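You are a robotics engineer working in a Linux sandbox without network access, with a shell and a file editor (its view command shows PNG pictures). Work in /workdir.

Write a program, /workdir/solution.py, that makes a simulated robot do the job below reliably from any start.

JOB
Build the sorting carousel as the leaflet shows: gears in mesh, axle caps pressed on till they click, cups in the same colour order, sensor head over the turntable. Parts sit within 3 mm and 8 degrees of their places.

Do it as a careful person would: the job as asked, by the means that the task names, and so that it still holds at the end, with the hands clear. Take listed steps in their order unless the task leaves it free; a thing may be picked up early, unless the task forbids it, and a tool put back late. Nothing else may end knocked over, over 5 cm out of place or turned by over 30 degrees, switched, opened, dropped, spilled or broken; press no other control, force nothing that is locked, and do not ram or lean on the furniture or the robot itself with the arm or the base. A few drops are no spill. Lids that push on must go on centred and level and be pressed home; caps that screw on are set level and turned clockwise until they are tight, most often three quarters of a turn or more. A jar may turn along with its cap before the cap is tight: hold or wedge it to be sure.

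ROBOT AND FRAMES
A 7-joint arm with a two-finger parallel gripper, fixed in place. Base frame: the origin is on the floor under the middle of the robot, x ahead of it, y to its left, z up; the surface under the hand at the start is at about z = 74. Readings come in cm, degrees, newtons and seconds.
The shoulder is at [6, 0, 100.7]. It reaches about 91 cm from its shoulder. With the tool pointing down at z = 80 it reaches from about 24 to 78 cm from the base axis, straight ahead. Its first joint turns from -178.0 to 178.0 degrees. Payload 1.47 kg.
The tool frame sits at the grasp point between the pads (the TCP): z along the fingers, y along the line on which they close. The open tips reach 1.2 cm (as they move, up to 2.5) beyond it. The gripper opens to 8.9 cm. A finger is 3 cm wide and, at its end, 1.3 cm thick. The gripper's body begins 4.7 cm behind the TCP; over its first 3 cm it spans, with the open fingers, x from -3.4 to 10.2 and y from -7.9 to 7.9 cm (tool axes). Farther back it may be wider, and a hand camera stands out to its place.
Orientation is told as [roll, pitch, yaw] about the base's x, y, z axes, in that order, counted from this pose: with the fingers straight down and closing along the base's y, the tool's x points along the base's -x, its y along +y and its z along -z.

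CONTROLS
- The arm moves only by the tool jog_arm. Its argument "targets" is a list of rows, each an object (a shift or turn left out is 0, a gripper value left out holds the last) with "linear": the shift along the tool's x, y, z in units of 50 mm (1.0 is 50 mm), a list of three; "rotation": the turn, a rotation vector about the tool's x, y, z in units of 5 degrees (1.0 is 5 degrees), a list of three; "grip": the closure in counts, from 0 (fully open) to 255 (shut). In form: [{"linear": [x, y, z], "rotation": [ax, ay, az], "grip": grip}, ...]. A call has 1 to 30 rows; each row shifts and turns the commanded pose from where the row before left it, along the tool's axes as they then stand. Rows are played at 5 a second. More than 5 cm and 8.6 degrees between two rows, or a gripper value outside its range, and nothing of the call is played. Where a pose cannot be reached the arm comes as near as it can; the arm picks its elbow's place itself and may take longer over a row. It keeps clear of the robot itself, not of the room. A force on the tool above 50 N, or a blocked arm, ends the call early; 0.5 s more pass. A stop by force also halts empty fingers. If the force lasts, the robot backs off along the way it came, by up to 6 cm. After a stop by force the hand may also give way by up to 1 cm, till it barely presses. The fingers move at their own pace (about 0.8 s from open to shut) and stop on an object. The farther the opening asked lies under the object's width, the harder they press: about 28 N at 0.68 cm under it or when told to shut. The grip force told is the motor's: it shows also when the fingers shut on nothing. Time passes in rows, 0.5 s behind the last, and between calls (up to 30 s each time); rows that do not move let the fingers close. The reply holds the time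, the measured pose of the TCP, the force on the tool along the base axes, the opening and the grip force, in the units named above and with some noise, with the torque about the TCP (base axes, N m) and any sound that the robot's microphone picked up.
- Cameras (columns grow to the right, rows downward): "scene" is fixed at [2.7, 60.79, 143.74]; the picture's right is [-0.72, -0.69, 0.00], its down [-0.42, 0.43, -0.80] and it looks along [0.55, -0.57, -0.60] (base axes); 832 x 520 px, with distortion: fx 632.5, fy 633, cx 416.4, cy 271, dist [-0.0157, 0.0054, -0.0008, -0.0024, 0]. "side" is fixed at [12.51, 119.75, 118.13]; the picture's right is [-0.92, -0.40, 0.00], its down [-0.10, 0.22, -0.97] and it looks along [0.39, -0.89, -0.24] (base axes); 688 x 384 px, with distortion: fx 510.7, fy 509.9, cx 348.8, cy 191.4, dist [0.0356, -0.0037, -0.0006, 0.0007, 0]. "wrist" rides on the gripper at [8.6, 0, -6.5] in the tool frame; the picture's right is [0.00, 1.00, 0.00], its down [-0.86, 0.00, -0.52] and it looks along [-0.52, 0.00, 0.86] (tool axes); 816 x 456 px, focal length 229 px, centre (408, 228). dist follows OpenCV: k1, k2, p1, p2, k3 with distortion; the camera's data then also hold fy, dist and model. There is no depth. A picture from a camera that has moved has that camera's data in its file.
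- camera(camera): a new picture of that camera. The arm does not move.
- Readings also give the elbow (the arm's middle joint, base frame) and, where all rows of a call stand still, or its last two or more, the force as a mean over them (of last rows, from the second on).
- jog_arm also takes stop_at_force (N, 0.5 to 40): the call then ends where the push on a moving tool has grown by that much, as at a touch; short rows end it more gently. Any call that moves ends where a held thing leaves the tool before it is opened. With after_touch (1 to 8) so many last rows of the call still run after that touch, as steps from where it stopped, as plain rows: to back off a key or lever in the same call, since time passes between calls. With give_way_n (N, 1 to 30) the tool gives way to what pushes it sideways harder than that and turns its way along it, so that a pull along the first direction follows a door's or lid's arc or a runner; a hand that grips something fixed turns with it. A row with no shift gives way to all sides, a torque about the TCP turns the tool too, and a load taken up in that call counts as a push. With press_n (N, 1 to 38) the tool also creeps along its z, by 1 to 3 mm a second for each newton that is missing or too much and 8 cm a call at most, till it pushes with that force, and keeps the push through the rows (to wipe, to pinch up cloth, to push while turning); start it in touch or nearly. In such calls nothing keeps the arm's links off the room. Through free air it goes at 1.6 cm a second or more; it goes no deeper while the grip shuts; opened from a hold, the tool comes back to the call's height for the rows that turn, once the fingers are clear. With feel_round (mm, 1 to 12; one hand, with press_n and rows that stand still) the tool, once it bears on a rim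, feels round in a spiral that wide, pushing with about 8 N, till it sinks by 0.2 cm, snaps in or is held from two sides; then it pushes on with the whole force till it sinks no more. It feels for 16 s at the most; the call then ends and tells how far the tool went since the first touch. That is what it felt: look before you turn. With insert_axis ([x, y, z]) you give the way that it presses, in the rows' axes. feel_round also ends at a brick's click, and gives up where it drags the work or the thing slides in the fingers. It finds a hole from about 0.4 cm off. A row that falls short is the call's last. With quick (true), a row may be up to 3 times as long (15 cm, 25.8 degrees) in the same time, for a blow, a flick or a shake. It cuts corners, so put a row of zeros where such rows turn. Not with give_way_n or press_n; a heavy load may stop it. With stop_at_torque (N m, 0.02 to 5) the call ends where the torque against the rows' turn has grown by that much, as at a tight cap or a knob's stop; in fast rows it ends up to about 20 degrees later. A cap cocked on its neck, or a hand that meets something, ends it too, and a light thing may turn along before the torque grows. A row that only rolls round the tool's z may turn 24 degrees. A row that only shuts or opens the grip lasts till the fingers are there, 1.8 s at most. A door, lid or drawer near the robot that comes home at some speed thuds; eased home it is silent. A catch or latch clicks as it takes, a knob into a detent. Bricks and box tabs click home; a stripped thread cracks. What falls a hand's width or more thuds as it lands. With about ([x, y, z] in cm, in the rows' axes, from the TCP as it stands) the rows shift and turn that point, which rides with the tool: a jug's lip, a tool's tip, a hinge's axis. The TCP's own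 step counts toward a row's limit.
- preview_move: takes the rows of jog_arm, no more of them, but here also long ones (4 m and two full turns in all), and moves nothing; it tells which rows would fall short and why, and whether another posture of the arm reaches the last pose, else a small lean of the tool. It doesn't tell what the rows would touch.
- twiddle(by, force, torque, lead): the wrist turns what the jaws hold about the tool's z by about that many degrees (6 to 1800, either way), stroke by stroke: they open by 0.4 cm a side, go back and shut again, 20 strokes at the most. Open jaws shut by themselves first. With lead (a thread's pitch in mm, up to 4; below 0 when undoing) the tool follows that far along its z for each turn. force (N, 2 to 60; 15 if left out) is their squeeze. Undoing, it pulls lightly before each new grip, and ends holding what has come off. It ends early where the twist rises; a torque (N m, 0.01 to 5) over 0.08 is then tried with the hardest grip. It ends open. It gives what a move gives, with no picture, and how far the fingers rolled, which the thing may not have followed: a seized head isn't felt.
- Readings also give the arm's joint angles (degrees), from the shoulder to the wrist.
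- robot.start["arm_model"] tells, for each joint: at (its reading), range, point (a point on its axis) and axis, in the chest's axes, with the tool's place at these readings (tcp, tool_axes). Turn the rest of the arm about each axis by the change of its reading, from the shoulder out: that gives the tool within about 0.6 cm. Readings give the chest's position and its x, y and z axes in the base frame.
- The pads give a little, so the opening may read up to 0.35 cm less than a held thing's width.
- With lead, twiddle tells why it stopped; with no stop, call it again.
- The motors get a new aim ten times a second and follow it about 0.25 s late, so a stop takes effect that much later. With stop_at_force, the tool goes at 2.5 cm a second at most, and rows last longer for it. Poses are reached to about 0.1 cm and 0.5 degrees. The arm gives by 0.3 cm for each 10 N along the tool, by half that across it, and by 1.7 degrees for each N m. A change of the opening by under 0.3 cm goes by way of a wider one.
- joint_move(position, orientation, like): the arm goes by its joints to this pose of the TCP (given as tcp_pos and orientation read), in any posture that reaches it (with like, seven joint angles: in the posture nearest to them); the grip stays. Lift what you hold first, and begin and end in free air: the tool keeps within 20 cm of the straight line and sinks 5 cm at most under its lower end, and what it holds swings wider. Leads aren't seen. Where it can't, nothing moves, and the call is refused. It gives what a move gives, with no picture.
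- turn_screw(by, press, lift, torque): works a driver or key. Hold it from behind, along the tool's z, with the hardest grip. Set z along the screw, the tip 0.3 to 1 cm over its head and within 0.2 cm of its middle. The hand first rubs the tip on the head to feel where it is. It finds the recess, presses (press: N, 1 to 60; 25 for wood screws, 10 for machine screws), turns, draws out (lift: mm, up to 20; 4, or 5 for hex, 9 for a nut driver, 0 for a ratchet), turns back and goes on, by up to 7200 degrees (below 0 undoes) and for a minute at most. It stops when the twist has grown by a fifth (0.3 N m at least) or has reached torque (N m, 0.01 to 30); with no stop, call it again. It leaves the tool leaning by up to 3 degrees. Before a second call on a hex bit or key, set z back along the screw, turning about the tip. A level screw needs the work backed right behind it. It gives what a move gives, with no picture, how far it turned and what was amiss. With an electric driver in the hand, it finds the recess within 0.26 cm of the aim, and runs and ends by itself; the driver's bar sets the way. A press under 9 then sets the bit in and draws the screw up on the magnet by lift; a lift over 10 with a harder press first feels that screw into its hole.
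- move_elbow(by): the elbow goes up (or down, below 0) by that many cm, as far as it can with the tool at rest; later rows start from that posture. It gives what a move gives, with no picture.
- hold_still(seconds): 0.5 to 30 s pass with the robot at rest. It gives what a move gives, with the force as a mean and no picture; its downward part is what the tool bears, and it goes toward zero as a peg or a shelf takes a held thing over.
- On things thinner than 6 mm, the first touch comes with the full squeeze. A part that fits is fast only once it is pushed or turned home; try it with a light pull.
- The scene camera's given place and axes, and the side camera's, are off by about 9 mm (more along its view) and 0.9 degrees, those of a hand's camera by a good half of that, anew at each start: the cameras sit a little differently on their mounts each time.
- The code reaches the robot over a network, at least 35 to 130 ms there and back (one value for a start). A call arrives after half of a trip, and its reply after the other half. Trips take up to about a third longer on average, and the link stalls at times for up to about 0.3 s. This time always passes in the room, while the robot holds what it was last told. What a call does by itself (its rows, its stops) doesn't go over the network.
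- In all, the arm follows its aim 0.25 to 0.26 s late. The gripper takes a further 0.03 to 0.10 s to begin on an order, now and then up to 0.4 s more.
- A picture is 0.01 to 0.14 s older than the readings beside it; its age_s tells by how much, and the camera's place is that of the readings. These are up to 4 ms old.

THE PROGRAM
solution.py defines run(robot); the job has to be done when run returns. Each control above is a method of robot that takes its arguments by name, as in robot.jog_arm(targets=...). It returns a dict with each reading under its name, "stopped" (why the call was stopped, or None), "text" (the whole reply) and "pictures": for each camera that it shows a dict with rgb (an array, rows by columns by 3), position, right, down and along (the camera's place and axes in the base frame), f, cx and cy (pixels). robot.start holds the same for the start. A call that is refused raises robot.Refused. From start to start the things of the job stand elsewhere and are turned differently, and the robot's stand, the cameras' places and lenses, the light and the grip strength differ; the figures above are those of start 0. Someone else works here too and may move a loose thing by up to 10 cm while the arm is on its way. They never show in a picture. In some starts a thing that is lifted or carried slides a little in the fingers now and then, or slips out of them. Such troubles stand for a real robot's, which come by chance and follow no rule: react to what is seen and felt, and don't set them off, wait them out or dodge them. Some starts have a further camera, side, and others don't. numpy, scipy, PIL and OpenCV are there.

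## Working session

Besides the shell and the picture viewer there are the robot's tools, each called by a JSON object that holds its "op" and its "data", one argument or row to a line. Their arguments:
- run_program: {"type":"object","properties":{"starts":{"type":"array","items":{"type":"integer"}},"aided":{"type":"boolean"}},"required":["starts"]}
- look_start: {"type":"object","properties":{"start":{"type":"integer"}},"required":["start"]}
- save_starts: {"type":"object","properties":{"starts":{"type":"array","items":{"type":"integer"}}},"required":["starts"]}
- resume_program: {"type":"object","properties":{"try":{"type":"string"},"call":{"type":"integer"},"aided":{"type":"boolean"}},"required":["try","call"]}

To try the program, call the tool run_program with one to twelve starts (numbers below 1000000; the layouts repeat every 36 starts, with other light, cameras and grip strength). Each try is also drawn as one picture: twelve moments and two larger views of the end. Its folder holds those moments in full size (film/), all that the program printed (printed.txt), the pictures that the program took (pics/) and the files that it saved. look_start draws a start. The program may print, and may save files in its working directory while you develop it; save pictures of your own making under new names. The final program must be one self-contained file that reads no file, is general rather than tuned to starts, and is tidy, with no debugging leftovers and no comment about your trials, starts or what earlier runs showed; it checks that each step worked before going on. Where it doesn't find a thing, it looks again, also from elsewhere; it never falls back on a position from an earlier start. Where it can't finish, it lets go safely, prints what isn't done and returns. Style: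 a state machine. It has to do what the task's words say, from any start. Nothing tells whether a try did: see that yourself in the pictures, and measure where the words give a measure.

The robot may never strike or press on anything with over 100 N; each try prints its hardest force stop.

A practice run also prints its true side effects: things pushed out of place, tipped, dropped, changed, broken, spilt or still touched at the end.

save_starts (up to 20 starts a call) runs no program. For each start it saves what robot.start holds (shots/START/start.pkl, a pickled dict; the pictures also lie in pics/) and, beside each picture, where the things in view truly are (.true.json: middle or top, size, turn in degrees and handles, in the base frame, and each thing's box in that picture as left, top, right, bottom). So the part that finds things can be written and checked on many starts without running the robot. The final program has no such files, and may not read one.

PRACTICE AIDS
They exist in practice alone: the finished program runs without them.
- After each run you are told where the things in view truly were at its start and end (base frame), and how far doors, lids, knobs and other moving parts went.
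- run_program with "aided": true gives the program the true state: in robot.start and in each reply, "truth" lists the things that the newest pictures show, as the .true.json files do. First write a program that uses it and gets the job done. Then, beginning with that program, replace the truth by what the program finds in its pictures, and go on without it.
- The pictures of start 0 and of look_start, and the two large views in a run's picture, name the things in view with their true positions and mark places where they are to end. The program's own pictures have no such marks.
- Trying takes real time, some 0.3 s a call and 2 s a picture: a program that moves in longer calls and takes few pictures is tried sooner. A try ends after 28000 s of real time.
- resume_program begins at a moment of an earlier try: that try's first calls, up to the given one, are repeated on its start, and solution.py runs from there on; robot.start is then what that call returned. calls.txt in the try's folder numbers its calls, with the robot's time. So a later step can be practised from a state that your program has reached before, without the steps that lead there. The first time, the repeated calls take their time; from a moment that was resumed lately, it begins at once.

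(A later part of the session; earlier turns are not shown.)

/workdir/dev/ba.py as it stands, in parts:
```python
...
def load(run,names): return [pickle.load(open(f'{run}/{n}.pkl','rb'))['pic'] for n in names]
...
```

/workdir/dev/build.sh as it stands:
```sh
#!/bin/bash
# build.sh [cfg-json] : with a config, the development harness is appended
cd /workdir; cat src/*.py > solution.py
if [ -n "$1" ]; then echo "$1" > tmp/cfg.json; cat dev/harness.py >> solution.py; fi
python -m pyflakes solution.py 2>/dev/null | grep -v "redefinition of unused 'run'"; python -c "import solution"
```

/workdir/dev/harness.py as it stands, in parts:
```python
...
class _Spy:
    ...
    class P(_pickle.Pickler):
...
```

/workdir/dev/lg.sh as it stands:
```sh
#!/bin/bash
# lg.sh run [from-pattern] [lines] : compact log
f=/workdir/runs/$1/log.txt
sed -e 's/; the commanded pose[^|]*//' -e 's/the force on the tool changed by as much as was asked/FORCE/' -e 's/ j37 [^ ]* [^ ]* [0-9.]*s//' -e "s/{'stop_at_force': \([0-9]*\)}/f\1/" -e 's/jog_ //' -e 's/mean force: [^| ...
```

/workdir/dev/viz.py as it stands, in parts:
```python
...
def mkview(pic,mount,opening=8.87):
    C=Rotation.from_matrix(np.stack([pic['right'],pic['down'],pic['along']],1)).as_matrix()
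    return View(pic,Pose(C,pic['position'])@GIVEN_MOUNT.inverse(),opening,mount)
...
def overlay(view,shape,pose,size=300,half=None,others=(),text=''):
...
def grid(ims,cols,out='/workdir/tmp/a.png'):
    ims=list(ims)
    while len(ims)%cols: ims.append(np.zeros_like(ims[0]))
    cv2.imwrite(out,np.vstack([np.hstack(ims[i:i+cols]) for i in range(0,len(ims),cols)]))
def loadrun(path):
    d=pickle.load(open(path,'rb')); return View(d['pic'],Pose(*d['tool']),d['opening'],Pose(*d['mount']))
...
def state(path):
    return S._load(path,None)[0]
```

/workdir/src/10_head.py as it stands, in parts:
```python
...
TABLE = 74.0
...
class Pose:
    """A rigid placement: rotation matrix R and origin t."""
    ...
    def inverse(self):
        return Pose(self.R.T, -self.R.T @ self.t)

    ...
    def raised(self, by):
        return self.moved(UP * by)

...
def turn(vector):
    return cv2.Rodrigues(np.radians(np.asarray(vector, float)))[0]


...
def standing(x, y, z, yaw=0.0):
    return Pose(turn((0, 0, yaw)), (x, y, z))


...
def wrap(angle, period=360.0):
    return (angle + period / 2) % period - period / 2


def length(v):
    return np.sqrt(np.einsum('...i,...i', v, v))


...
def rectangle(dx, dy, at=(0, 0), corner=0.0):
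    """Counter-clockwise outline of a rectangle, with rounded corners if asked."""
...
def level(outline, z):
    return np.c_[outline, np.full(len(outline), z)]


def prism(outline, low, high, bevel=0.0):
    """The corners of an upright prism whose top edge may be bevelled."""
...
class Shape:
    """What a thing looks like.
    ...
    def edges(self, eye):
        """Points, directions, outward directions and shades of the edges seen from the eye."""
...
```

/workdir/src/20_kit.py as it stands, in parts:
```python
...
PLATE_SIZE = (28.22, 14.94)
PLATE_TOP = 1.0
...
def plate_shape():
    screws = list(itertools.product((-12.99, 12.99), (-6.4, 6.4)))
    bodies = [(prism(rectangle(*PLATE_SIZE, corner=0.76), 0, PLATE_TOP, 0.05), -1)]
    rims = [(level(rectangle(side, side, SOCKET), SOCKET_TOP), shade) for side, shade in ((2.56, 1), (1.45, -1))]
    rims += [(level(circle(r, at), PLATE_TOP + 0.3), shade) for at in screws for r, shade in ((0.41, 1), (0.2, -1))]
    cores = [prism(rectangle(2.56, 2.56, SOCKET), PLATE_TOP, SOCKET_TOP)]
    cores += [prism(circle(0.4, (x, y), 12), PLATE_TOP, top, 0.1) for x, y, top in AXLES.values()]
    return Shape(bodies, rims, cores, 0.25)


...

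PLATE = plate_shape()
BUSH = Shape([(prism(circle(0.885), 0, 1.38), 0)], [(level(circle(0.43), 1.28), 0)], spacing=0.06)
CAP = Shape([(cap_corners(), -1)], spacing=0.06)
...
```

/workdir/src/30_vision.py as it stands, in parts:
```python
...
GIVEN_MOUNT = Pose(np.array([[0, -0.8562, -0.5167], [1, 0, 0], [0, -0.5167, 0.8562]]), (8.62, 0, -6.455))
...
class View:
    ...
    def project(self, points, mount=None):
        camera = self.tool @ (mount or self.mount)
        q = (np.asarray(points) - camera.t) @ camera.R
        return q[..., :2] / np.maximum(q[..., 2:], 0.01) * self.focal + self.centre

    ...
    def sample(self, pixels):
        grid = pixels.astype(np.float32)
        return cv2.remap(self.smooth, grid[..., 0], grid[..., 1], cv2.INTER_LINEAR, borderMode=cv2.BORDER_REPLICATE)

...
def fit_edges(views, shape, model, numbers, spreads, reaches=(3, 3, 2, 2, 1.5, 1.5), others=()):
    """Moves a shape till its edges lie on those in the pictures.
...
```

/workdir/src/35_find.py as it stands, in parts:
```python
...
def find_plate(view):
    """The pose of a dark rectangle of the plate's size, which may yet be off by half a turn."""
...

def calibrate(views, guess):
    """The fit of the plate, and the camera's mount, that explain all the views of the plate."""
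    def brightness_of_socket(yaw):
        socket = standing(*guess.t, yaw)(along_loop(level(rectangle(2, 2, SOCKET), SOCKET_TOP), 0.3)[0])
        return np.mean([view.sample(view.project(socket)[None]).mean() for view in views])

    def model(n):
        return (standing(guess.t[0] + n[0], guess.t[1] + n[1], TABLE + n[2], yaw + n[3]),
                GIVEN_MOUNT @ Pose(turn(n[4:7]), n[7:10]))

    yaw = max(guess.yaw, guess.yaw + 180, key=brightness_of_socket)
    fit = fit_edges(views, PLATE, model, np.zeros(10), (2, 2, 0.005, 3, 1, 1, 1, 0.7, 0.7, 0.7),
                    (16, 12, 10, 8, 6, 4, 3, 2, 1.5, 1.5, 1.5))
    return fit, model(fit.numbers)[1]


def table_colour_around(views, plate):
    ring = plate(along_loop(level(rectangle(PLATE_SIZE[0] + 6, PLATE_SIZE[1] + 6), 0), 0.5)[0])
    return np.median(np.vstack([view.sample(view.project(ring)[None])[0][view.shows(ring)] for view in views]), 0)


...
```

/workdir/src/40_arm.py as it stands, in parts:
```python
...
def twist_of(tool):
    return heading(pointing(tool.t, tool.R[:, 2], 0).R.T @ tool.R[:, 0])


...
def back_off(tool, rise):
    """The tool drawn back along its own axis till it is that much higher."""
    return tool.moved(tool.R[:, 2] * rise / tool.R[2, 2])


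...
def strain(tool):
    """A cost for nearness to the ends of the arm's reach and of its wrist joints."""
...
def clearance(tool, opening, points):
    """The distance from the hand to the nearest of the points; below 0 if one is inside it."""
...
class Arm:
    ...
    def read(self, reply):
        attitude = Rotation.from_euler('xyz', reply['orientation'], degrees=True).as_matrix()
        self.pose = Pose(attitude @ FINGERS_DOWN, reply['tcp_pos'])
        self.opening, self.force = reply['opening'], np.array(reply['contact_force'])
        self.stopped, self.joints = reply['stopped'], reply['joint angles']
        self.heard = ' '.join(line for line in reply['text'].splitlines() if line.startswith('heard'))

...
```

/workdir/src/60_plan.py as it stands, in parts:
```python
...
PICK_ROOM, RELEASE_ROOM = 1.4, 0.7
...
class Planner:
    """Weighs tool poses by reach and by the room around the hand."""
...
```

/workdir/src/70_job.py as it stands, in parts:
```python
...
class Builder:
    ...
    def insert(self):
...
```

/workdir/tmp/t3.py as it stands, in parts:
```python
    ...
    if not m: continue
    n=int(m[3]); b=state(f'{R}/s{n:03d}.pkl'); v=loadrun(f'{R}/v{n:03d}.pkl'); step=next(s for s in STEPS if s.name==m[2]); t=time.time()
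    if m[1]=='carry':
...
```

```bash
cd /workdir && dev/sum.sh 013_start1 013_start2 013_start3 013_start5 | cut -c1-420; grep "^inspect \[medium" runs/013_start[15]/log.txt | head -3;  dev/lg.sh 013_start3 "^choose" 32 250
```

```text
== 013_start1
calibrate [None] ->11 cpu 2.1 match 0.22 [ 0.92 0.04 -0. -1.78 -0.09 -1.3 1.12 0.29 0.3 -0.68] plate [ 65.42 -10.46 74. ] -88.78
bush large: <survey23> A0.60/c5.68/l43 C#33 c0.00 0.21/0.34 FEEL FEEL g-0.03 K#42 [0.23 0.16 0.13]
bush medium: A0.73/c0.09/l0 C#51 c0.00 0.21/0.26 FEEL g0.00 K#62 [0.26 0.15 0.15]
bush small: A0.78/c0.12/l0 C#71 c0.00 0.17/0.28 FEEL g-0.01 K#82 [0.28 0.25 0.19]
bush pinion: !!the part is not to be found!! <recover87> A0.82/c0.09/l0 C#95 c0.00 0.24/0.33 g0.02 K#103 [0.1 0.13 0.17]
large: A0.67/c0.73/l10 C#113 c0.00 0.16/0.22 FEEL g-0.02 K#123 [0.18 0.17 0.15]
 I0.08/-13.47 !!the large gear is not to be seen in its place!! <recover134> I0.09/-18.87 !!the large gear is not to be seen in its place!! <recover145> I0.10/-14.51 !!the large gear is not to be seen in its place!! <recover156> I0.08/-19.66 !!the large gear is not to be seen in its place!! <recover167> I0.08/-14.72 !!the large gear is not to be seen in its place!!
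== 013_start2
calibrate [None] ->11 cpu 1.9 match 0.81 [ 0.52 0.62 -0. 3.05 -0.22 0.07 -0.58 0.37 0.17 0.44] plate [61.02 -5.38 74. ] -89.95
bush large: <survey23> A0.80/c2.69/l10 C#31 c2.08 0.58/0.65 g0.97 K#37 [0.5 0.58 0.57]
bush medium: A0.91/c0.09/l0 C#47 c0.00 0.73/0.79 g-0.01 K#53 [0.65 0.37 0.46]
bush small: A0.92/c0.09/l0 C#61 c0.00 0.77/0.82 g-0.01 K#68 [0.68 0.5 0.59]
bush pinion: A0.88/c0.09/l0 C#79 c0.00 0.65/0.78 g-0.02 K#85 [0.63 0.37 0.48]
large: A0.67/c0.13/l0 C#94 c0.00 0.70/0.72 g0.00 K#101 [0.75 0.75 0.14]
medium: I0.65/-0.34 A0.96/c0.83/l10 C#113 c0.00 0.83/0.83 g0.00 K#119 [0.83 0.85 0.3]
small: I0.70/-0.44 A0.85/c3.01/l10 C#130 c1.38 0.79/0.79 g0.01 K#138 [0.83 0.82 0.27]
pinion: I0.68/-0.11 A0.67/c11.65/l10 C#152 c0.15 0.69/0.69 g0.01 K#159 [0.62 0.63 0.35]
cap medium: A0.91/c1.64/l0 C#169 c1.19 0.98/1.00 g0.03 s-0.08 K#178 [0.87 0.25 0.22]
cap small: A0.85/c1.80/l0 C#187 c1.31 0.63/0.97 C#189 c2.19 0.95/1.00 g0.01 s-0.12 K#201 [0.59 0.18 0.17]
turntable: I0.62/0.18 A0.72/c0.14/l0 C#212 c0.00 0.62/0.61 g0.00 K#218 [0.78 0.77 0.11]
crank: I0.58/-0.46 A0.53/c3.98/l24 C#230 c0.08 0.48/0.45 FEEL g0.01 K#238 [0.63 0.6 0.48]
cap large: A0.92/c1.29/l10 C#248 c0.56 0.88/0.92 g0.09 s-0.02 K#258 [0.89 0.26 0.37]
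 A0.73/c0.86/l0 C#266 c0.97 0.47/1.00 C#268 c42.94 0.82/0.82 FEEL FEEL g0.32 s0.28 !!the cap did not snap on!! <recover285> C#287 c42.94 0.76/0.81 FEEL g0.29 s0.30 !!the cap did not snap on!! <recover301> C#303 c42.94 0.77/0.77 FEEL g0.27 s0.30 !!the cap did not snap on!! <recover317> C#319 c42.94 0.82/0.82 FEEL g0.26 s0.26 !!the cap did not snap on!! <recover334> C#336 c42.94 0.82/0.82 FEEL g0.29 s0.27 !!the cap did
== 013_start3
calibrate [None] ->11 cpu 1.9 match 0.80 [-0.52 0.61 0. 2.98 -0.29 0.19 -0. 0.13 -0.57 0.77] plate [ 60.98 -10.39 74. ] 89.98
bush large: <survey23> A0.66/c10.13/l30 C#31 c0.89 0.64/0.67 FEEL g-0.00 !!the arm did not get there (stopped in row 4: the force on the tool passed its limi!! <recover42> A0.94/c2.67/l10 C#50 c2.15 0.75/0.76 g1.39 K#60 [0.22 0.17 0.18]
 A0.79/c0.09/l0 C#69 c0.00 0.74/0.73 FEEL FEEL g0.70 !!the part does not go home!! <recover74> C#76 c0.00 0.71/0.62 FEEL FEEL g0.78 !!the part does not go home!! <recover81> C#83 c0.00 0.80/0.79 FEEL FEEL g0.79 !!the part does not go home!! <recover88> C#90 c0.00 0.78/0.69 FEEL FEEL g0.78 !!the part does not go home!! <recover95> C#97 c0.00 0.73/0.68 FEEL FEEL g0.79 !!the part does not go home!!
== 013_start5
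calibrate [None] ->11 cpu 2.0 match 0.22 [ 0.62 0.18 0. -0.77 -0.23 -0.2 0.21 0.4 -0.3 1.16] plate [53.62 31.68 74. ] -45.77
bush large: <survey23> A0.68/c2.68/l10 C#32 c2.01 0.22/0.29 FEEL g0.55 K#39 [0.39 0.26 0.19]
bush medium: A0.91/c0.09/l0 A0.93/c0.09/l0 C#50 c0.00 0.22/0.33 FEEL g-0.06 K#59 [0.13 0.16 0.16]
bush small: A0.95/c0.09/l0 A0.96/c0.13/l0 C#69 c0.00 0.25/0.36 FEEL FEEL g0.11 K#81 [0.18 0.16 0.17]
bush pinion: A0.95/c0.09/l0 C#89 c0.00 0.21/0.37 FEEL g-0.11 K#98 [0.05 0.09 0.07]
large: A0.67/c0.61/l0 A0.77/c0.64/l0 C#108 c0.00 0.23/0.33 FEEL FEEL g-0.05 K#118 [0.1 0.09 0.09]
 I0.09/-34.78 !!the large gear is not to be seen in its place!! <recover129> I0.08/-0.63 !!the large gear is not to be seen in its place!! <recover140> I0.10/-23.82 !!the large gear is not to be seen in its place!! <recover151> I0.08/-1.05 !!the large gear is not to be seen in its place!! <recover162> I0.09/-16.05 !!the large gear is not to be seen in its place!!
runs/013_start1/log.txt:inspect [medium gear] ->129 cpu 2.1 match 0.08 n=851 [  0.02  -0.01 -13.47]
runs/013_start1/log.txt:inspect [medium gear] ->140 cpu 1.9 match 0.09 n=850 [  0.    -0.   -18.87]
runs/013_start1/log.txt:inspect [medium gear] ->151 cpu 2.0 match 0.10 n=852 [  0.01  -0.   -14.51]
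choose [bush for the large gear] ->23 cpu 0.0 
#24 25 t 68.1 [66.79, -0.79, 82.15] err [-0.06 -0.04 0.04] F [-0.8, 0.7, 0.4] o 3.16 
approach [bush for the large gear] ->25 cpu 3.2 [70.14 -0.78 74.69] yaw -0.0 sure 0.66 cost 10.13 lean 30 twist -1
#26 4 t 71.8 [67.53, -0.8, 81.01] err [ 0.02 -0.02 -0.01] F [-0.3, 0.1, -0.5] o 3.16 
#27 11 f8 t 74.6 [69.75, -0.77, 77.15] err [-0.01 0.01 0.03] F [0.4, 0.3, 0.3] o 3.16 
#28 1 t 75.8 [69.74, -0.77, 77.14] err [-0.01 0.01 0.01] F [-0.5, -0.1, -0.4] o 1.71 
#30 21 t 81.2 [60.85, -14.33, 87.82] err [ 0.07 -0.06 0.08] F [-0.2, -0.9, -0.4] o 1.71 
carry [bush for the large gear] ->31 cpu 1.1 cost 0.89 drop 0.4 twist -75 still 0.64 n=103 [-0.01 -0.01 -0.01 -0.04 0. ] slid 0.67 [ -0.72 -0. 0.29 -24.07]
#32 4 t 83.6 [60.85, -14.29, 86.88] err [ 0.07 -0.02 -0.01] F [-0.2, -0.2, -0.7] o 1.71 
#33 30 f7 t 89.4 [60.85, -14.6, 80.52] err [ 0.07 -0.33 2.06] F [5.3, -1.5, -1.9] o 1.71 stopped in row 26: FORCE
#34 3 {'press_n': 12, 'feel_round': 4} t 94.2 [61.57, -13.73, 78.14] err [ 0.81 0.86 -2.44] F [-0.2, 1.3, 0.8] o 1.71 mean force: [2.14, 1.36, 5.89] | the tool went since the first touch: [0.71, 0.91, -2.32] | stopped in row 3: it sank and bears agai
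insert [bush for the large gear] ->34 cpu 0.0 gap -0.00
#35 1 t 95.3 [61.87, -13.86, 78.24] err [ 0.3 -0.11 0.11] F [6.3, -2.4, 0.3] o 2.46 
#36 7 t 96.5 [61.33, -14.66, 79.91] err [ 2.31 3.77 -7.61] F [2.1, -1.7, -0.9] o 2.51 stops so far: 1, the hardest at 50 N | stopped in row 4: the force on the tool passed its limit at 50 N (the readings are from after the stop)
TROUBLE the arm did not get there (stopped in row 4: the force on the tool passed its limit at 50 N (the readings are from after the stop)
#37 1 t 97.4 [61.33, -14.65, 79.91] err [ 0.03 -0.01 -0.02] F [2.1, -1.7, -0.9] o 2.51 mean force: [1.31, -2.03, 0.04] | stops so far: 1, the hardest at 50 N
#38 7 t 99.5 [59.08, -18.41, 87.46] err [-0.12 -0. -0.06] F [-0.3, 0.2, -0.2] o 2.55 stops so far: 1, the hardest at 50 N
#39 19 t 104.0 [56.46, -13.36, 87.15] err [-0.04 0.02 0.05] F [0.9, -0.6, -0.6] o 8.9 stops so far: 1, the hardest at 50 N
#41 4 t 106.5 [56.25, -9.55, 87.15] err [ 0.18 -0.09 0.05] F [-0.5, -0.1, 0.4] o 8.9 stops so far: 1, the hardest at 50 N
recover [bush for the large gear] ->42 cpu 1.9 
inspect [bush for the large gear] ->42 cpu 0.0 
choose [bush for the large gear] ->42 cpu 0.0 
#43 9 t 111.7 [47.43, -15.36, 82.05] err [0.06 0.03 0.13] F [-0.1, -0.2, 0.2] o 3.22 stops so far: 1, the hardest at 50 N
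approach [bush for the large gear] ->44 cpu 5.1 [ 48.62 -15.72 74.69] yaw 0.0 sure 0.94 cost 2.67 lean 10 twist -5
#45 4 t 116.6 [47.51, -15.44, 80.76] err [-0.09 0. -0.06] F [0.7, 0.1, 0.1] o 3.22 stops so far: 1, the hardest at 50 N
#46 10 f8 t 119.3 [48.26, -15.68, 76.85] err [ 0. -0.06 -0.07] F [-0.4, -0.3, -0.2] o 3.22 stops so far: 1, the hardest at 50 N
#47 1 t 120.5 [48.26, -15.68, 76.86] err [-0. -0.03 -0.03] F [-1.2, 0.1, 0.5] o 1.75 mean force: [-0.14, -0.1, 0.01] | stops so far: 1, the hardest at 50 N
#49 11 t 124.0 [60.51, -14.05, 87.43] err [-0.11 -0.13 -0.03] F [0.3, -0.6, 0.4] o 1.75 stops so far: 1, the hardest at 50 N
carry [bush for the large gear] ->50 cpu 1.4 cost 2.15 drop 1.3 twist -14 still 0.75 n=102 [-0.02 0. 0.01 0.01 -0. ] slid 0.76 [-0.1 -0.01 0.09 0.19]
#51 4 t 126.6 [60.57, -13.86, 86.65] err [-0.05 0.06 0.04] F [-0.1, 0.0, 0.1] o 1.75 stops so far: 1, the hardest at 50 N
#52 2 t 127.7 [60.57, -13.87, 86.66] err [-0.05 0.05 0.05] F [0.1, 1.0, 0.2] o 1.75 stops so far: 1, the hardest at 50 N
#53 2 t 128.7 [60.71, -13.89, 86.62] err [0.09 0.03 0.01] F [-0.1, -0.1, 0.1] o 1.75 stops so far: 1, the hardest at 50 N
#54 2 t 129.7 [60.71, -13.92, 86.53] err [ 0.09 0. -0.08] F [-1.0, 0.8, -0.2] o 1.75 stops so far: 1, the hardest at 50 N
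```

```bash
cd /workdir && cat > tmp/t4.py <<'EOF'
import sys; sys.path.insert(0,'dev')
from viz import *
ims=[]
for R in ('runs/013_start1','runs/013_start3','runs/013_start5'):
    b=state(f'{R}/s011.pkl')
    for n in (3,5,9):
        v=loadrun(f'{R}/v{n:03d}.pkl'); v.mount=b.arm.mount
        ims.append(overlay(v,PLATE,b.world.plate,420,text=f'{R} {n}'))
grid(ims,3)
EOF
python tmp/t4.py
```

```text
(no output)
```

View /workdir/tmp/a.png

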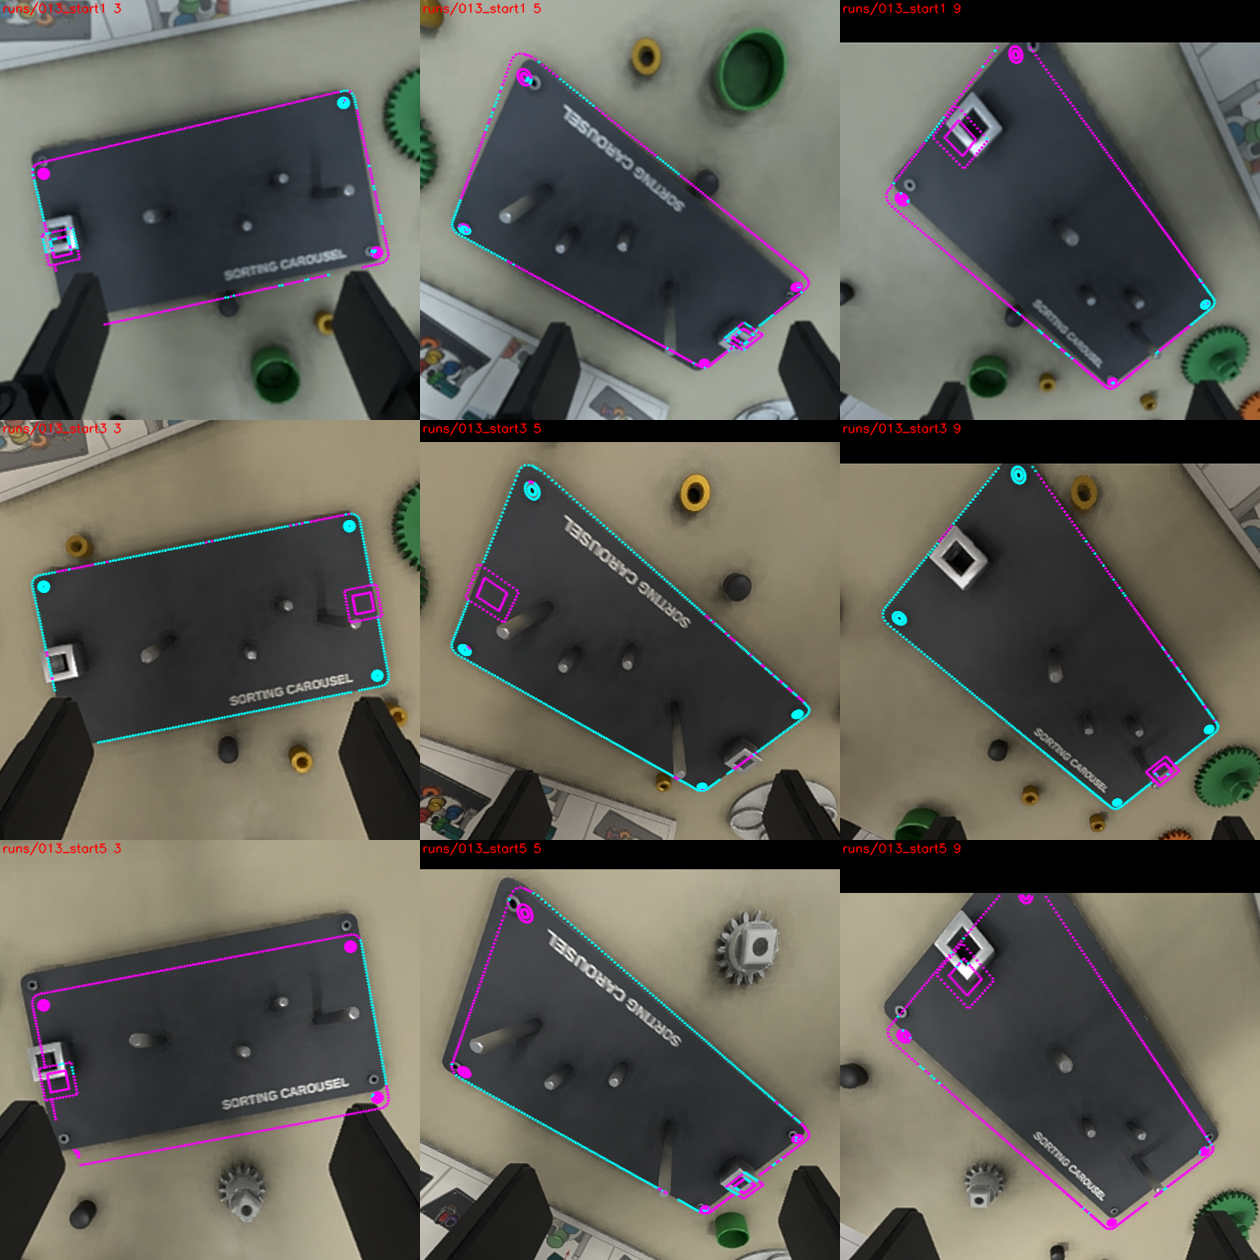

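```bash
cd /workdir && python - <<'EOF'
p='src/35_find.py'; s=open(p).read()
a=s.index("def calibrate("); b=s.index("def table_colour_around")
s=s[:a]+'''def calibrate(views, guess):
    """The fit of the plate, and the camera's mount, that explain all the views of the plate."""
    def model(n, half_turn=0):
        return (standing(guess.t[0] + n[0], guess.t[1] + n[1], TABLE, guess.yaw + half_turn + n[2]),
                GIVEN_MOUNT @ Pose(turn(n[3:6]), n[6:9]))

    spreads = (2, 2, 3, 1, 1, 1, 0.7, 0.7, 0.7)
    rough = fit_edges(views, PLATE_OUTLINE, model, np.zeros(9), spreads, (40, 40, 30, 30, 20, 20, 14, 10, 6, 4, 3))
    fit = max((fit_edges(views, PLATE, functools.partial(model, half_turn=half_turn), rough.numbers, spreads)
               for half_turn in (0, 180)), key=lambda fit: fit.match)
    return fit, model(fit.numbers)[1]


'''+s[b:]
open(p,'w').write(s)
p='src/20_kit.py'; s=open(p).read()
s=s.replace("""    bodies = [(prism(rectangle(*PLATE_SIZE, corner=0.76), 0, PLATE_TOP, 0.05), -1)]
    rims = [(level(rectangle(side""","""    rims = [(level(rectangle(side""")
s=s.replace("return Shape(bodies, rims, cores, 0.25)","return Shape([(SLAB, -1)], rims, cores, 0.25)")
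s=s.replace("PLATE = plate_shape()\n","SLAB = prism(rectangle(*PLATE_SIZE, corner=0.76), 0, PLATE_TOP, 0.05)\nPLATE, PLATE_OUTLINE = plate_shape(), Shape([(SLAB, -1)], spacing=0.5)\n")
open(p,'w').write(s)
EOF
dev/build.sh '{}'
cat > tmp/t5.py <<'EOF'
import sys,time; sys.path.insert(0,'dev')
from viz import *
rng=np.random.default_rng(0); G0=S.GIVEN_MOUNT
for R,st in (('012_start0',0),('013_start1',1),('013_start2',2),('013_start3',3),('012_start4',4),('013_start5',5)):
    vs=[loadrun(f'runs/{R}/v{n:03d}.pkl') for n in (3,5,7,9,11)]
    st=pickle.load(open(f'shots/{st}/start.pkl','rb')); S.GIVEN_MOUNT=G0
    guess=find_plate(mkview(st['pictures']['wrist'],G0)); t=time.time()
    f,m=calibrate(vs,guess); print(R,f'{f.match:.2f}',f.numbers.round(2),f.pose.t,round(f.pose.yaw,2),f'{time.time()-t:.1f}s')
    out=[]
    for k in range(8):
        S.GIVEN_MOUNT=G0@Pose(turn(rng.normal(0,.5,3)),rng.normal(0,.45,3))
        g=standing(*(guess.t[:2]+rng.normal(0,.8,2)),74,guess.yaw+rng.normal(0,2))
        f2,_=calibrate(vs,g); out.append(f'{f2.match:.2f}/{length(f2.pose.t-f.pose.t):.2f}/{abs(wrap(f2.pose.yaw-f.pose.yaw)):.0f}')
    print('    ',*out)
EOF
python tmp/t5.py
```

```text
012_start0 0.95 [-0.48  0.16  3.06 -0.03 -0.33 -0.53  0.1  -0.27 -0.69] [66.016 -0.338 74.   ] -89.94 0.6s
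     0.95/0.00/0 0.95/0.00/0 0.95/0.00/0 0.95/0.00/0 0.95/0.00/0 0.95/0.00/0 0.95/0.00/0 0.95/0.00/0
013_start1 0.88 [ 1.5   0.18 -2.88 -0.4   0.28  0.3  -0.56  0.16 -0.91] [ 65.996 -10.322  74.   ] -89.88 0.8s
     0.88/0.00/0 0.88/0.00/0 0.88/0.00/0 0.87/0.00/0 0.88/0.00/0 0.88/0.00/0 0.88/0.00/0 0.88/0.00/0
013_start2 0.81 [ 0.52  0.62  3.05 -0.22  0.07 -0.58  0.37  0.17  0.44] [61.017 -5.382 74.   ] -89.95 0.8s
     0.81/0.00/0 0.81/0.00/0 0.81/0.00/0 0.81/0.00/0 0.81/0.00/0 0.81/0.00/0 0.81/0.00/0 0.81/0.00/0
013_start3 0.93 [-0.52  0.61  2.98 -0.3   0.19  0.01  0.13 -0.57  0.77] [ 60.98  -10.389  74.   ] -90.02 0.7s
     0.92/0.00/0 0.93/0.00/0 0.93/0.00/0 0.93/0.00/0 0.92/0.00/0 0.93/0.00/0 0.93/0.00/0 0.93/0.00/0
012_start4 0.95 [-0.52  0.14  3.15  0.18  0.31 -0.43 -0.39 -0.18  0.05] [65.979  4.636 74.   ] -89.85 0.7s
     0.95/0.00/0 0.95/0.00/0 0.95/0.00/0 0.95/0.00/0 0.95/0.00/0 0.95/0.00/0 0.95/0.00/0 0.95/0.00/0
013_start5 0.96 [ 1.02  0.79 -0.02 -0.14  0.14 -0.46  0.53  0.63  1.71] [54.016 32.291 74.   ] -45.02 0.7s
     0.96/0.00/0 0.96/0.00/0 0.96/0.00/0 0.96/0.00/0 0.96/0.00/0 0.96/0.00/0 0.96/0.00/0 0.96/0.00/0
```

```bash
cd /workdir && sed -i 's/spreads = (2, 2, 3, 1, 1, 1, 0.7, 0.7, 0.7)/spreads = (2, 2, 3, 1, 1, 1, 1, 1, 1)/' src/35_find.py && dev/lg.sh 013_start2 "^choose \[cap for the small" 16 230; dev/lg.sh 013_start2 "^choose \[cap for the pinion" 28 260
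cat > tmp/t6.py <<'EOF'
import sys; sys.path.insert(0,'dev')
from viz import *
R='runs/013_start2'; ims=[]
for n,sn in ((185,185),(187,185),(189,187),(201,201),(264,264),(266,264),(268,266),(287,285)):
    try:
        b=state(f'{R}/s{sn:03d}.pkl'); v=loadrun(f'{R}/v{n:03d}.pkl')
    except Exception as e: print(n,e); continue
    ims.append(overlay(v,CAP,v.tool@b.grasp.seen if n!=201 else b.seat,320,half=45,text=f'{n}'))
    tr=pickle.load(open(f'{R}/v{n:03d}.pkl','rb'))['truth']
    print(n,[(t['name'],t['centre'],t['tilt']) for t in tr if 'cap' in t['name'] or 'crank' in t['name']],v.tool.t)
grid(ims,4)
EOF
ls runs/013_start2/v18* runs/013_start2/v26*; python tmp/t6.py
```

```text
choose [cap for the small gear] ->178 cpu 0.0 
#179 15 t 357.1 [72.92, -12.75, 81.62] err [ 0. -0. -0.08] F [0.5, 0.1, -0.3] o 3.19 
approach [cap for the small gear] ->180 cpu 3.6 [ 72.96 -12.73 74.79] yaw 0.0 sure 0.85 cost 1.80 lean 0 twist -71
#181 4 t 361.4 [73.09, -12.77, 80.69] err [ 0.13 -0.04 0.04] F [0.6, -0.1, 1.3] o 3.19 
#182 10 f8 t 364.0 [72.91, -12.61, 76.89] err [-0.05 0.12 0.14] F [0.5, 0.4, -0.1] o 3.19 
#183 3 t 365.2 [72.97, -12.74, 76.75] err [ 0.01 -0.01 0. ] F [0.1, 0.0, 1.3] o 3.19 
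#184 1 t 366.4 [72.97, -12.74, 76.76] err [ 0.01 -0.01 0.03] F [0.2, 0.4, 0.6] o 1.77 
#186 12 t 369.7 [62.1, -11.39, 87.33] err [ 0.08 0.01 -0.03] F [-1.5, 0.0, -0.3] o 1.77 
carry [cap for the small gear] ->187 cpu 1.2 cost 1.31 drop 0 twist -41 still 0.63 n=59 [-0.01 -0.02 0. -0. 0. ] slid 0.97 [-0.13 0.01 0.08 7.73]
#188 6 t 372.6 [62.38, -11.22, 87.49] err [-0.01 -0.01 0.09] F [0.3, 0.3, -0.3] o 1.77 
carry [cap for the small gear] ->189 cpu 0.8 cost 2.19 drop 0 twist -41 still 0.95 n=60 [-0.01 -0.01 0.01 0.02 0. ] slid 1.00 [ 0.13 0.01 -0.04 -23.86]
#190 7 t 375.4 [62.39, -11.19, 81.63] err [ 0. 0.02 -0.02] F [-1.5, 0.5, -0.2] o 1.77 
#191 7 f7 t 377.4 [62.38, -11.24, 80.31] err [-0.01 -0.03 0.21] F [-3.5, 1.7, 4.4] o 1.77 
insert [cap for the small gear] ->191 cpu 0.0 gap 0.01
#192 3 t 378.6 [62.37, -11.24, 80.26] err [-0.02 -0.03 0.36] F [-3.3, 1.1, 6.5] o 1.77 
#193 3 t 379.8 [62.39, -11.25, 80.22] err [ 0. -0.04 0.52] F [-5.0, 2.0, 10.8] o 1.77 
#194 3 t 380.9 [62.4, -11.25, 80.21] err [ 0.01 -0.04 0.71] F [-6.6, 2.7, 12.9] o 1.77 
choose [cap for the pinion] ->258 cpu 0.0 
#259 22 t 497.7 [35.34, -33.61, 81.6] err [ 0.01 0.04 -0.1 ] F [-0.3, -0.7, 0.5] o 3.19 
approach [cap for the pinion] ->260 cpu 3.3 [ 35.32 -33.78 74.79] yaw 0.0 sure 0.73 cost 0.86 lean 0 twist 71
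#261 4 t 501.4 [35.45, -33.78, 80.71] err [ 0.13 -0. 0.06] F [0.2, 0.1, 0.8] o 3.19 
#262 10 f8 t 504.0 [35.31, -33.81, 76.7] err [-0.01 -0.03 -0.05] F [0.3, 1.1, 0.1] o 3.19 
#263 1 t 505.2 [35.32, -33.81, 76.71] err [ 0.01 -0.01 -0.01] F [0.3, -0.5, -0.4] o 1.77 
#265 25 t 511.2 [60.3, -14.65, 87.91] err [ 0.02 0.07 -0.08] F [0.7, -0.6, -0.2] o 1.77 
carry [cap for the pinion] ->266 cpu 1.9 cost 0.97 drop 0 twist -16 still 0.47 n=59 [-0. -0.01 0. 0. -0. ] slid 1.00 [ 0.3 0. -0.22 -24.41]
#267 30 t 519.7 [61.05, -14.3, 88.21] err [-0.02 -0.07 0.03] F [0.6, -0.5, 0.3] o 1.77 
carry [cap for the pinion] ->268 cpu 1.8 cost 42.94 drop 0 twist 135 still 0.82 n=55 [ 0. 0. 0. -0.01 -0. ] slid 0.82 [-0.01 0. 0.02 -0.09]
#269 6 t 523.1 [61.11, -14.11, 84.08] err [0.04 0.12 0.01] F [-0.4, 0.2, -0.9] o 1.77 
#270 2 t 524.1 [61.01, -14.3, 84.07] err [-0.06 -0.07 0. ] F [-0.1, 0.6, -1.0] o 1.77 
#271 2 t 525.1 [61.1, -14.37, 84.08] err [ 0.03 -0.14 0.01] F [0.4, 0.6, 0.3] o 1.77 
#272 3 t 526.3 [61.11, -14.24, 84.1] err [ 0.04 -0.01 0.03] F [-0.1, -0.4, 0.2] o 1.77 
#273 7 f7 t 528.2 [61.01, -14.26, 83.22] err [-0.06 -0.03 0.7 ] F [-0.2, 0.3, -0.6] o 1.77 stopped in row 6: FORCE
#274 3 {'press_n': 12, 'feel_round': 4} t 535.0 [60.94, -14.22, 83.13] err [-0.08 0.04 -0.11] F [-0.1, -0.6, 0.5] o 1.77 mean force: [-0.67, 0.15, 7.83] | the tool went since the first touch: [-0.11, 0.02, -0.08] | stopped in row 3: it sank and bears again, or
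#275 3 {'press_n': 12, 'feel_round': 4} t 543.7 [60.82, -14.32, 83.08] err [-0.12 -0.11 -0.04] F [-0.3, 0.6, 1.1] o 1.77 mean force: [-1.27, 0.59, 7.93] | the tool went since the first touch: [-0.14, -0.06, -0.06] | stopped in row 3: it sank and bears again, o
insert [cap for the pinion] ->275 cpu 0.1 gap 0.32
#276 3 t 544.9 [60.82, -14.32, 83.07] err [0. 0.01 0.22] F [-1.2, 1.7, 3.6] o 1.77 
#277 3 t 546.1 [60.83, -14.33, 83.06] err [0.01 0. 0.41] F [-2.6, 1.0, 9.0] o 1.77 
#278 3 t 547.3 [60.84, -14.33, 83.05] err [0.02 0. 0.6 ] F [-4.6, 2.4, 11.4] o 1.77 
#279 3 t 548.5 [60.85, -14.33, 83.05] err [0.03 0. 0.8 ] F [-7.9, 2.9, 15.8] o 1.77 
#280 3 t 549.6 [60.85, -14.34, 83.04] err [ 0.03 -0.01 0.99] F [-8.7, 3.7, 18.6] o 1.77 
#281 3 t 550.8 [60.85, -14.35, 83.03] err [ 0.03 -0.02 1.18] F [-10.4, 3.1, 23.4] o 1.77 
#282 3 t 552.0 [60.83, -14.35, 83.02] err [ 0.01 -0.02 1.37] F [-12.0, 5.1, 26.0] o 1.77 
#283 3 t 553.2 [60.83, -14.36, 83.01] err [ 0.01 -0.03 1.56] F [-13.0, 4.8, 28.7] o 1.77 
#284 7 t 555.2 [60.81, -14.34, 83.04] err [-0.02 0.02 0.03] F [-2.3, 2.2, 3.4] o 1.77 
snap [cap for the pinion] ->284 cpu 0.1 gap 0.28
TROUBLE the cap did not snap on
runs/013_start2/v180.pkl
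runs/013_start2/v185.pkl
runs/013_start2/v187.pkl
runs/013_start2/v189.pkl
runs/013_start2/v260.pkl
runs/013_start2/v264.pkl
runs/013_start2/v266.pkl
runs/013_start2/v268.pkl
185 [('crank handle', [70.1, -18.5, 75.8], 0)] [ 72.997 -12.724  76.739]
187 [('crank handle', [70.1, -18.5, 75.8], 0)] [ 62.144 -11.381  87.348]
189 [('crank handle', [70.1, -18.5, 75.8], 0)] [ 62.397 -11.227  87.468]
201 [('crank handle', [70.1, -18.5, 75.8], 0)] [ 63.086 -10.854  87.289]
264 [('crank handle', [58.6, -14.6, 81.1], 12)] [ 35.322 -33.807  76.697]
266 [('crank handle', [58.6, -14.6, 81.1], 12)] [ 60.315 -14.656  87.895]
268 [('crank handle', [58.6, -14.6, 81.1], 12)] [ 61.079 -14.298  88.192]
287 [('crank handle', [58.7, -14.6, 81.1], 9)] [ 61.136 -14.265  88.218]
```

View /workdir/tmp/a.png

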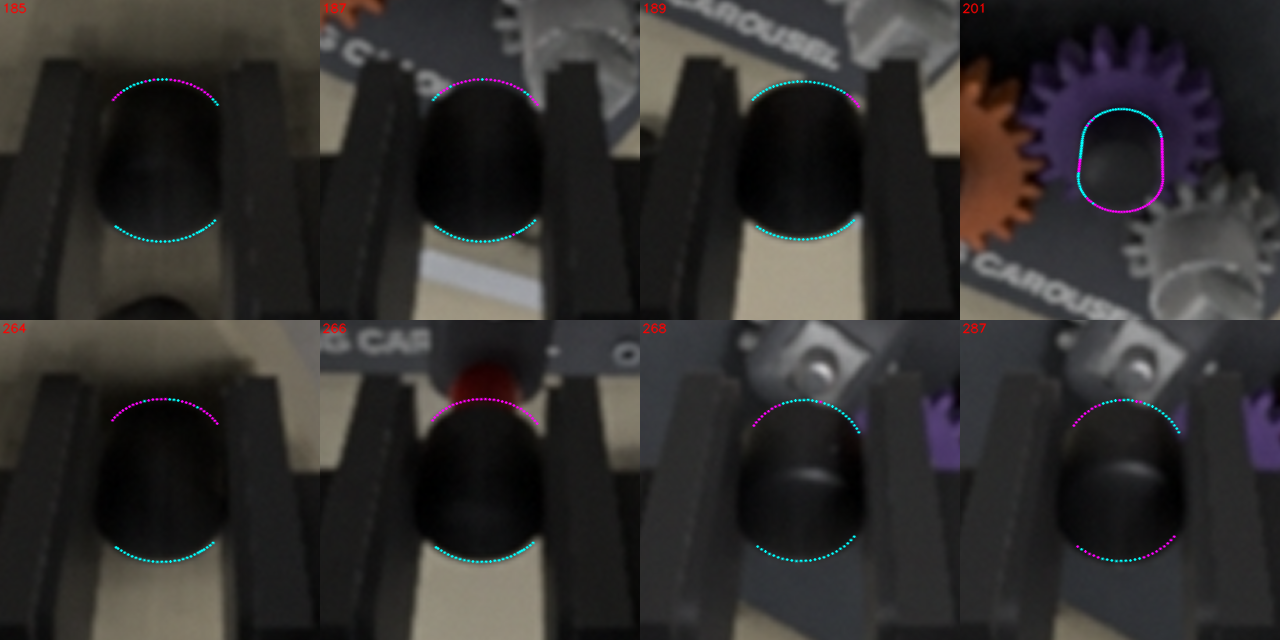

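```bash
cd /workdir && cat > dev/slides.py <<'EOF'
import sys,glob; sys.path.insert(0,'/workdir/dev')
from viz import *
for R in sys.argv[1:]:
    print('==',R); prev=None; where={}
    for f in sorted(glob.glob(f'/workdir/runs/{R}/v*.pkl')):
        d=pickle.load(open(f,'rb')); tool=Pose(*d['tool']); tr=d['truth'] or []
        near=[t for t in tr if length(np.array(t['centre'])-tool.t)<4.5]
        if near:
            t=min(near,key=lambda t:length(np.array(t['centre'])-tool.t)); q=tool.inverse()(t['centre'])
            if prev and prev[0]==t['name'] and int(f[-7:-4])-prev[2]<9 and abs(d['opening']-prev[3])<.3 and (length(q-prev[1])>.16 or (t['tilt']>2 and 'mast' not in t['name'])): print(f[-7:-4],t['name'],'moved in hand',(q-prev[1]).round(2),'tilt',t['tilt'])
            prev=(t['name'],q,int(f[-7:-4]),d['opening'])
        for t in tr:
            c=np.array(t['centre'])
            if t['foot_top_z'][0]<74.1 and length(c-tool.t)>4.5:
                old=where.setdefault(t['name'],[])
                if not any(length(c-o)<.25 for o in old):
                    if len(old)>=(4 if t['name'] in('brass bush','axle cap') else 1): print(f[-7:-4],t['name'],'now on the table at',c,'tilt',t['tilt'],'was',old[0] if len(old)==1 else '')
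                    old.append(c)
EOF
python dev/slides.py 013_start1 013_start2 013_start3 013_start5; python - <<'EOF'
import json,glob
t=json.load(open('/workdir/shots/0/pics/000_scene.true.json'))
for x in t['things']: print(x['name'],x['size'],end='; ')
print([k for k in t])
EOF
```

```text
== 013_start1
== 013_start2
== 013_start3
== 013_start5
large gear [8.5, 8.5, 3.8]; medium gear [5.5, 5.5, 1.0]; small gear [4.5, 4.5, 1.0]; pinion [4.0, 3.9, 3.8]; brass bush [1.8, 1.7, 1.4]; brass bush [1.8, 1.7, 1.4]; brass bush [1.8, 1.7, 1.4]; brass bush [1.8, 1.7, 1.4]; turntable [13.4, 13.4, 3.0]; red sorting cup [4.0, 4.0, 2.4]; green sorting cup [4.0, 4.0, 2.4]; blue sorting cup [4.0, 4.0, 2.4]; yellow sorting cup [4.0, 4.0, 2.4]; crank handle [5.0, 2.6, 3.6]; square mast [1.4, 1.4, 10.2]; sensor head [6.8, 2.4, 2.4]; ['time_s', 'things']
```

```bash
cd /workdir && cat > dev/costs.py <<'EOF'
import sys,re; sys.path.insert(0,'/workdir/dev')
from viz import *
lim=float(sys.argv[1])
for R in sys.argv[2:]:
  for l in open(f'/workdir/runs/{R}/log.txt'):
    m=re.match(r'(approach|carry) \[(.*)\] ->(\d+).*cost (\S+)',l)
    if not m or float(m[4])<lim: continue
    b=state(f'/workdir/runs/{R}/s{int(m[3]):03d}.pkl')
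    if not b.grasp or not b.part: continue
    if m[1]=='approach': P=Planner(b.world,b.part); tool=b.part.pose@b.grasp.tool; o=b.grasp.width+PICK_ROOM
    else: P=Planner(b.world); tool=b.seat.raised(b.drop)@b.grasp.tool; o=b.grasp.width+RELEASE_ROOM
    print(R,m[1],m[2],m[3],'cost',m[4],f'strain {strain(tool):.1f} {strain(back_off(tool,6)):.1f} obst {clearance(tool,o,P.obstacles):.2f} surr {clearance(tool,o,P.surroundings):.2f} lean {np.degrees(np.arccos(-tool.R[2,2]*.99999)):.0f} twist {twist_of(tool):.0f}',b.world.plate.inverse()(tool.t).round(1))
EOF
python dev/costs.py 2.5 013_start1 013_start2 013_start3 013_start5 012_start0 012_start4
cat > tmp/t7.py <<'EOF'
import sys; sys.path.insert(0,'dev')
from viz import *
ims=[]
for R in ('012_start0','013_start1','013_start2','013_start3','012_start4','013_start5'):
    vs=[loadrun(f'runs/{R}/v{n:03d}.pkl') for n in (3,5,7,9,11)]; b=state(f'runs/{R}/s011.pkl')
    f,m=calibrate(vs,b.world.plate); v=vs[2]
    own,nr,sh=v.edges(PLATE_OUTLINE,f.pose); px=v.project(f.pose(own)); off=np.arange(-4,4.1,.5)
    prof=np.median(v.sample(px+off[:,None,None]*nr).mean(-1),1); prof=(prof-prof[0])/(prof[-1]-prof[0])
    print(R,'table',b.world.table_colour,'edge width',round(np.interp(.85,prof,off)-np.interp(.15,prof,off),2),'mid',round(np.interp(.5,prof,off),2),'noise',np.median(abs(v.rgb-v.smooth)).round(2))
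R='runs/013_start2'
for n in (87,142,148,222,224,225):
    try: b=state(f'{R}/s{n:03d}.pkl'); v=loadrun(f'{R}/v{n:03d}.pkl')
    except: continue
EOF
python tmp/t7.py; grep "^approach\|^inspect.*match" runs/013_start2/log.txt | cut -c1-60 | tr '\n' ';' | sed 's/cpu [^;]*//g'
```

```text
013_start1 approach bush for the large gear 26 cost 5.68 strain 0.6 0.5 obst 0.78 surr 1.14 lean 43 twist -127 [  8.8 -11.1   3.1]
013_start2 approach bush for the large gear 25 cost 2.69 strain 0.0 0.0 obst 0.82 surr 19.71 lean 10 twist 3 [ -7.4 -10.5   2.9]
013_start2 approach small gear 123 cost 3.01 strain 0.0 0.0 obst 6.47 surr 1.52 lean 10 twist -35 [ 44.5 -11.    2.7]
013_start2 approach pinion 142 cost 11.65 strain 0.0 0.0 obst 0.87 surr -3.58 lean 10 twist -8 [ 39.1 -22.7   4. ]
013_start2 approach crank 222 cost 3.98 strain 0.0 0.0 obst 0.33 surr 5.07 lean 24 twist -21 [13.   9.   2.8]
013_start2 carry cap for the pinion 268 cost 42.94 strain 0.6 0.5 obst -0.12 surr 12.94 lean 24 twist 135 [8.9 0.  8.7]
013_start2 carry cap for the pinion 287 cost 42.94 strain 0.6 0.5 obst -0.12 surr 12.94 lean 24 twist 135 [8.9 0.  8.7]
013_start2 carry cap for the pinion 303 cost 42.94 strain 0.6 0.5 obst -0.12 surr 12.94 lean 24 twist 135 [8.9 0.  8.7]
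013_start2 carry cap for the pinion 319 cost 42.94 strain 0.6 0.5 obst -0.12 surr 12.94 lean 24 twist 135 [8.9 0.  8.7]
013_start2 carry cap for the pinion 336 cost 42.94 strain 0.6 0.5 obst -0.12 surr 12.94 lean 24 twist 135 [8.9 0.  8.7]
013_start3 approach bush for the large gear 25 cost 10.13 strain 0.7 0.3 obst 0.69 surr 0.03 lean 30 twist -1 [ 9.6 -8.8  3.1]
013_start3 approach bush for the large gear 44 cost 2.67 strain 0.0 0.0 obst 2.22 surr 11.55 lean 10 twist -5 [-5.2 12.7  2.9]
013_start5 approach bush for the large gear 25 cost 2.68 strain 0.0 0.0 obst 1.72 surr 18.30 lean 10 twist -2 [-20.1 -16.6   2.9]
012_start0 approach bush for the large gear 25 cost 2.81 strain 0.1 0.0 obst 4.66 surr 4.51 lean 10 twist 8 [-10.8  13.5   2.9]
012_start0 approach small gear 121 cost 2.61 strain 0.0 0.0 obst 4.56 surr 31.88 lean 10 twist -88 [  9.2 -19.5   2.7]
012_start4 approach cap for the medium gear 40 cost 5.46 strain 0.0 0.0 obst 0.94 surr 0.24 lean 0 twist -1 [ -8.1 -10.6   2.7]
012_start4 approach mast 89 cost 12.53 strain 0.7 0.6 obst 3.35 surr 1.57 lean 55 twist -110 [ 21.2 -22.7   2.9]
012_start4 carry mast 95 cost 11.30 strain 0.0 0.9 obst 2.38 surr -3.29 lean 35 twist -73 [-14.3   0.    8.2]
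012_start0 table [189.095 175.217 147.793] edge width 3.45 mid 0.58 noise 0.5
013_start1 table [137.639 142.294 129.71 ] edge width 2.99 mid 0.25 noise 0.36
013_start2 table [142.516 135.202 114.981] edge width 3.66 mid 0.04 noise 0.36
013_start3 table [131.192 120.488  97.673] edge width 2.34 mid 0.1 noise 0.39
012_start4 table [128.979 125.583 106.187] edge width 3.77 mid 1.09 noise 0.42
013_start5 table [150.783 144.367 120.31 ] edge width 3.67 mid 0.24 noise 0.39
approach [bush for the large gear] ->25 ;approach [bush for the medium gear] ->39 ;approach [bush for the small gear] ->55 ;approach [bush for the pinion] ->70 ;approach [large gear] ->87 ;inspect [medium gear] ->103 ;approach [medium gear] ->105 ;inspect [small gear] ->121 ;approach [small gear] ->123 ;inspect [pinion] ->140 ;approach [pinion] ->142 ;approach [cap for the medium gear] ->161 ;approach [cap for the small gear] ->180 ;inspect [turntable] ->203 ;approach [turntable] ->205 ;inspect [crank] ->220 ;approach [crank] ->222 ;approach [cap for the large gear] ->241 ;approach [cap for the pinion] ->260 ;
```

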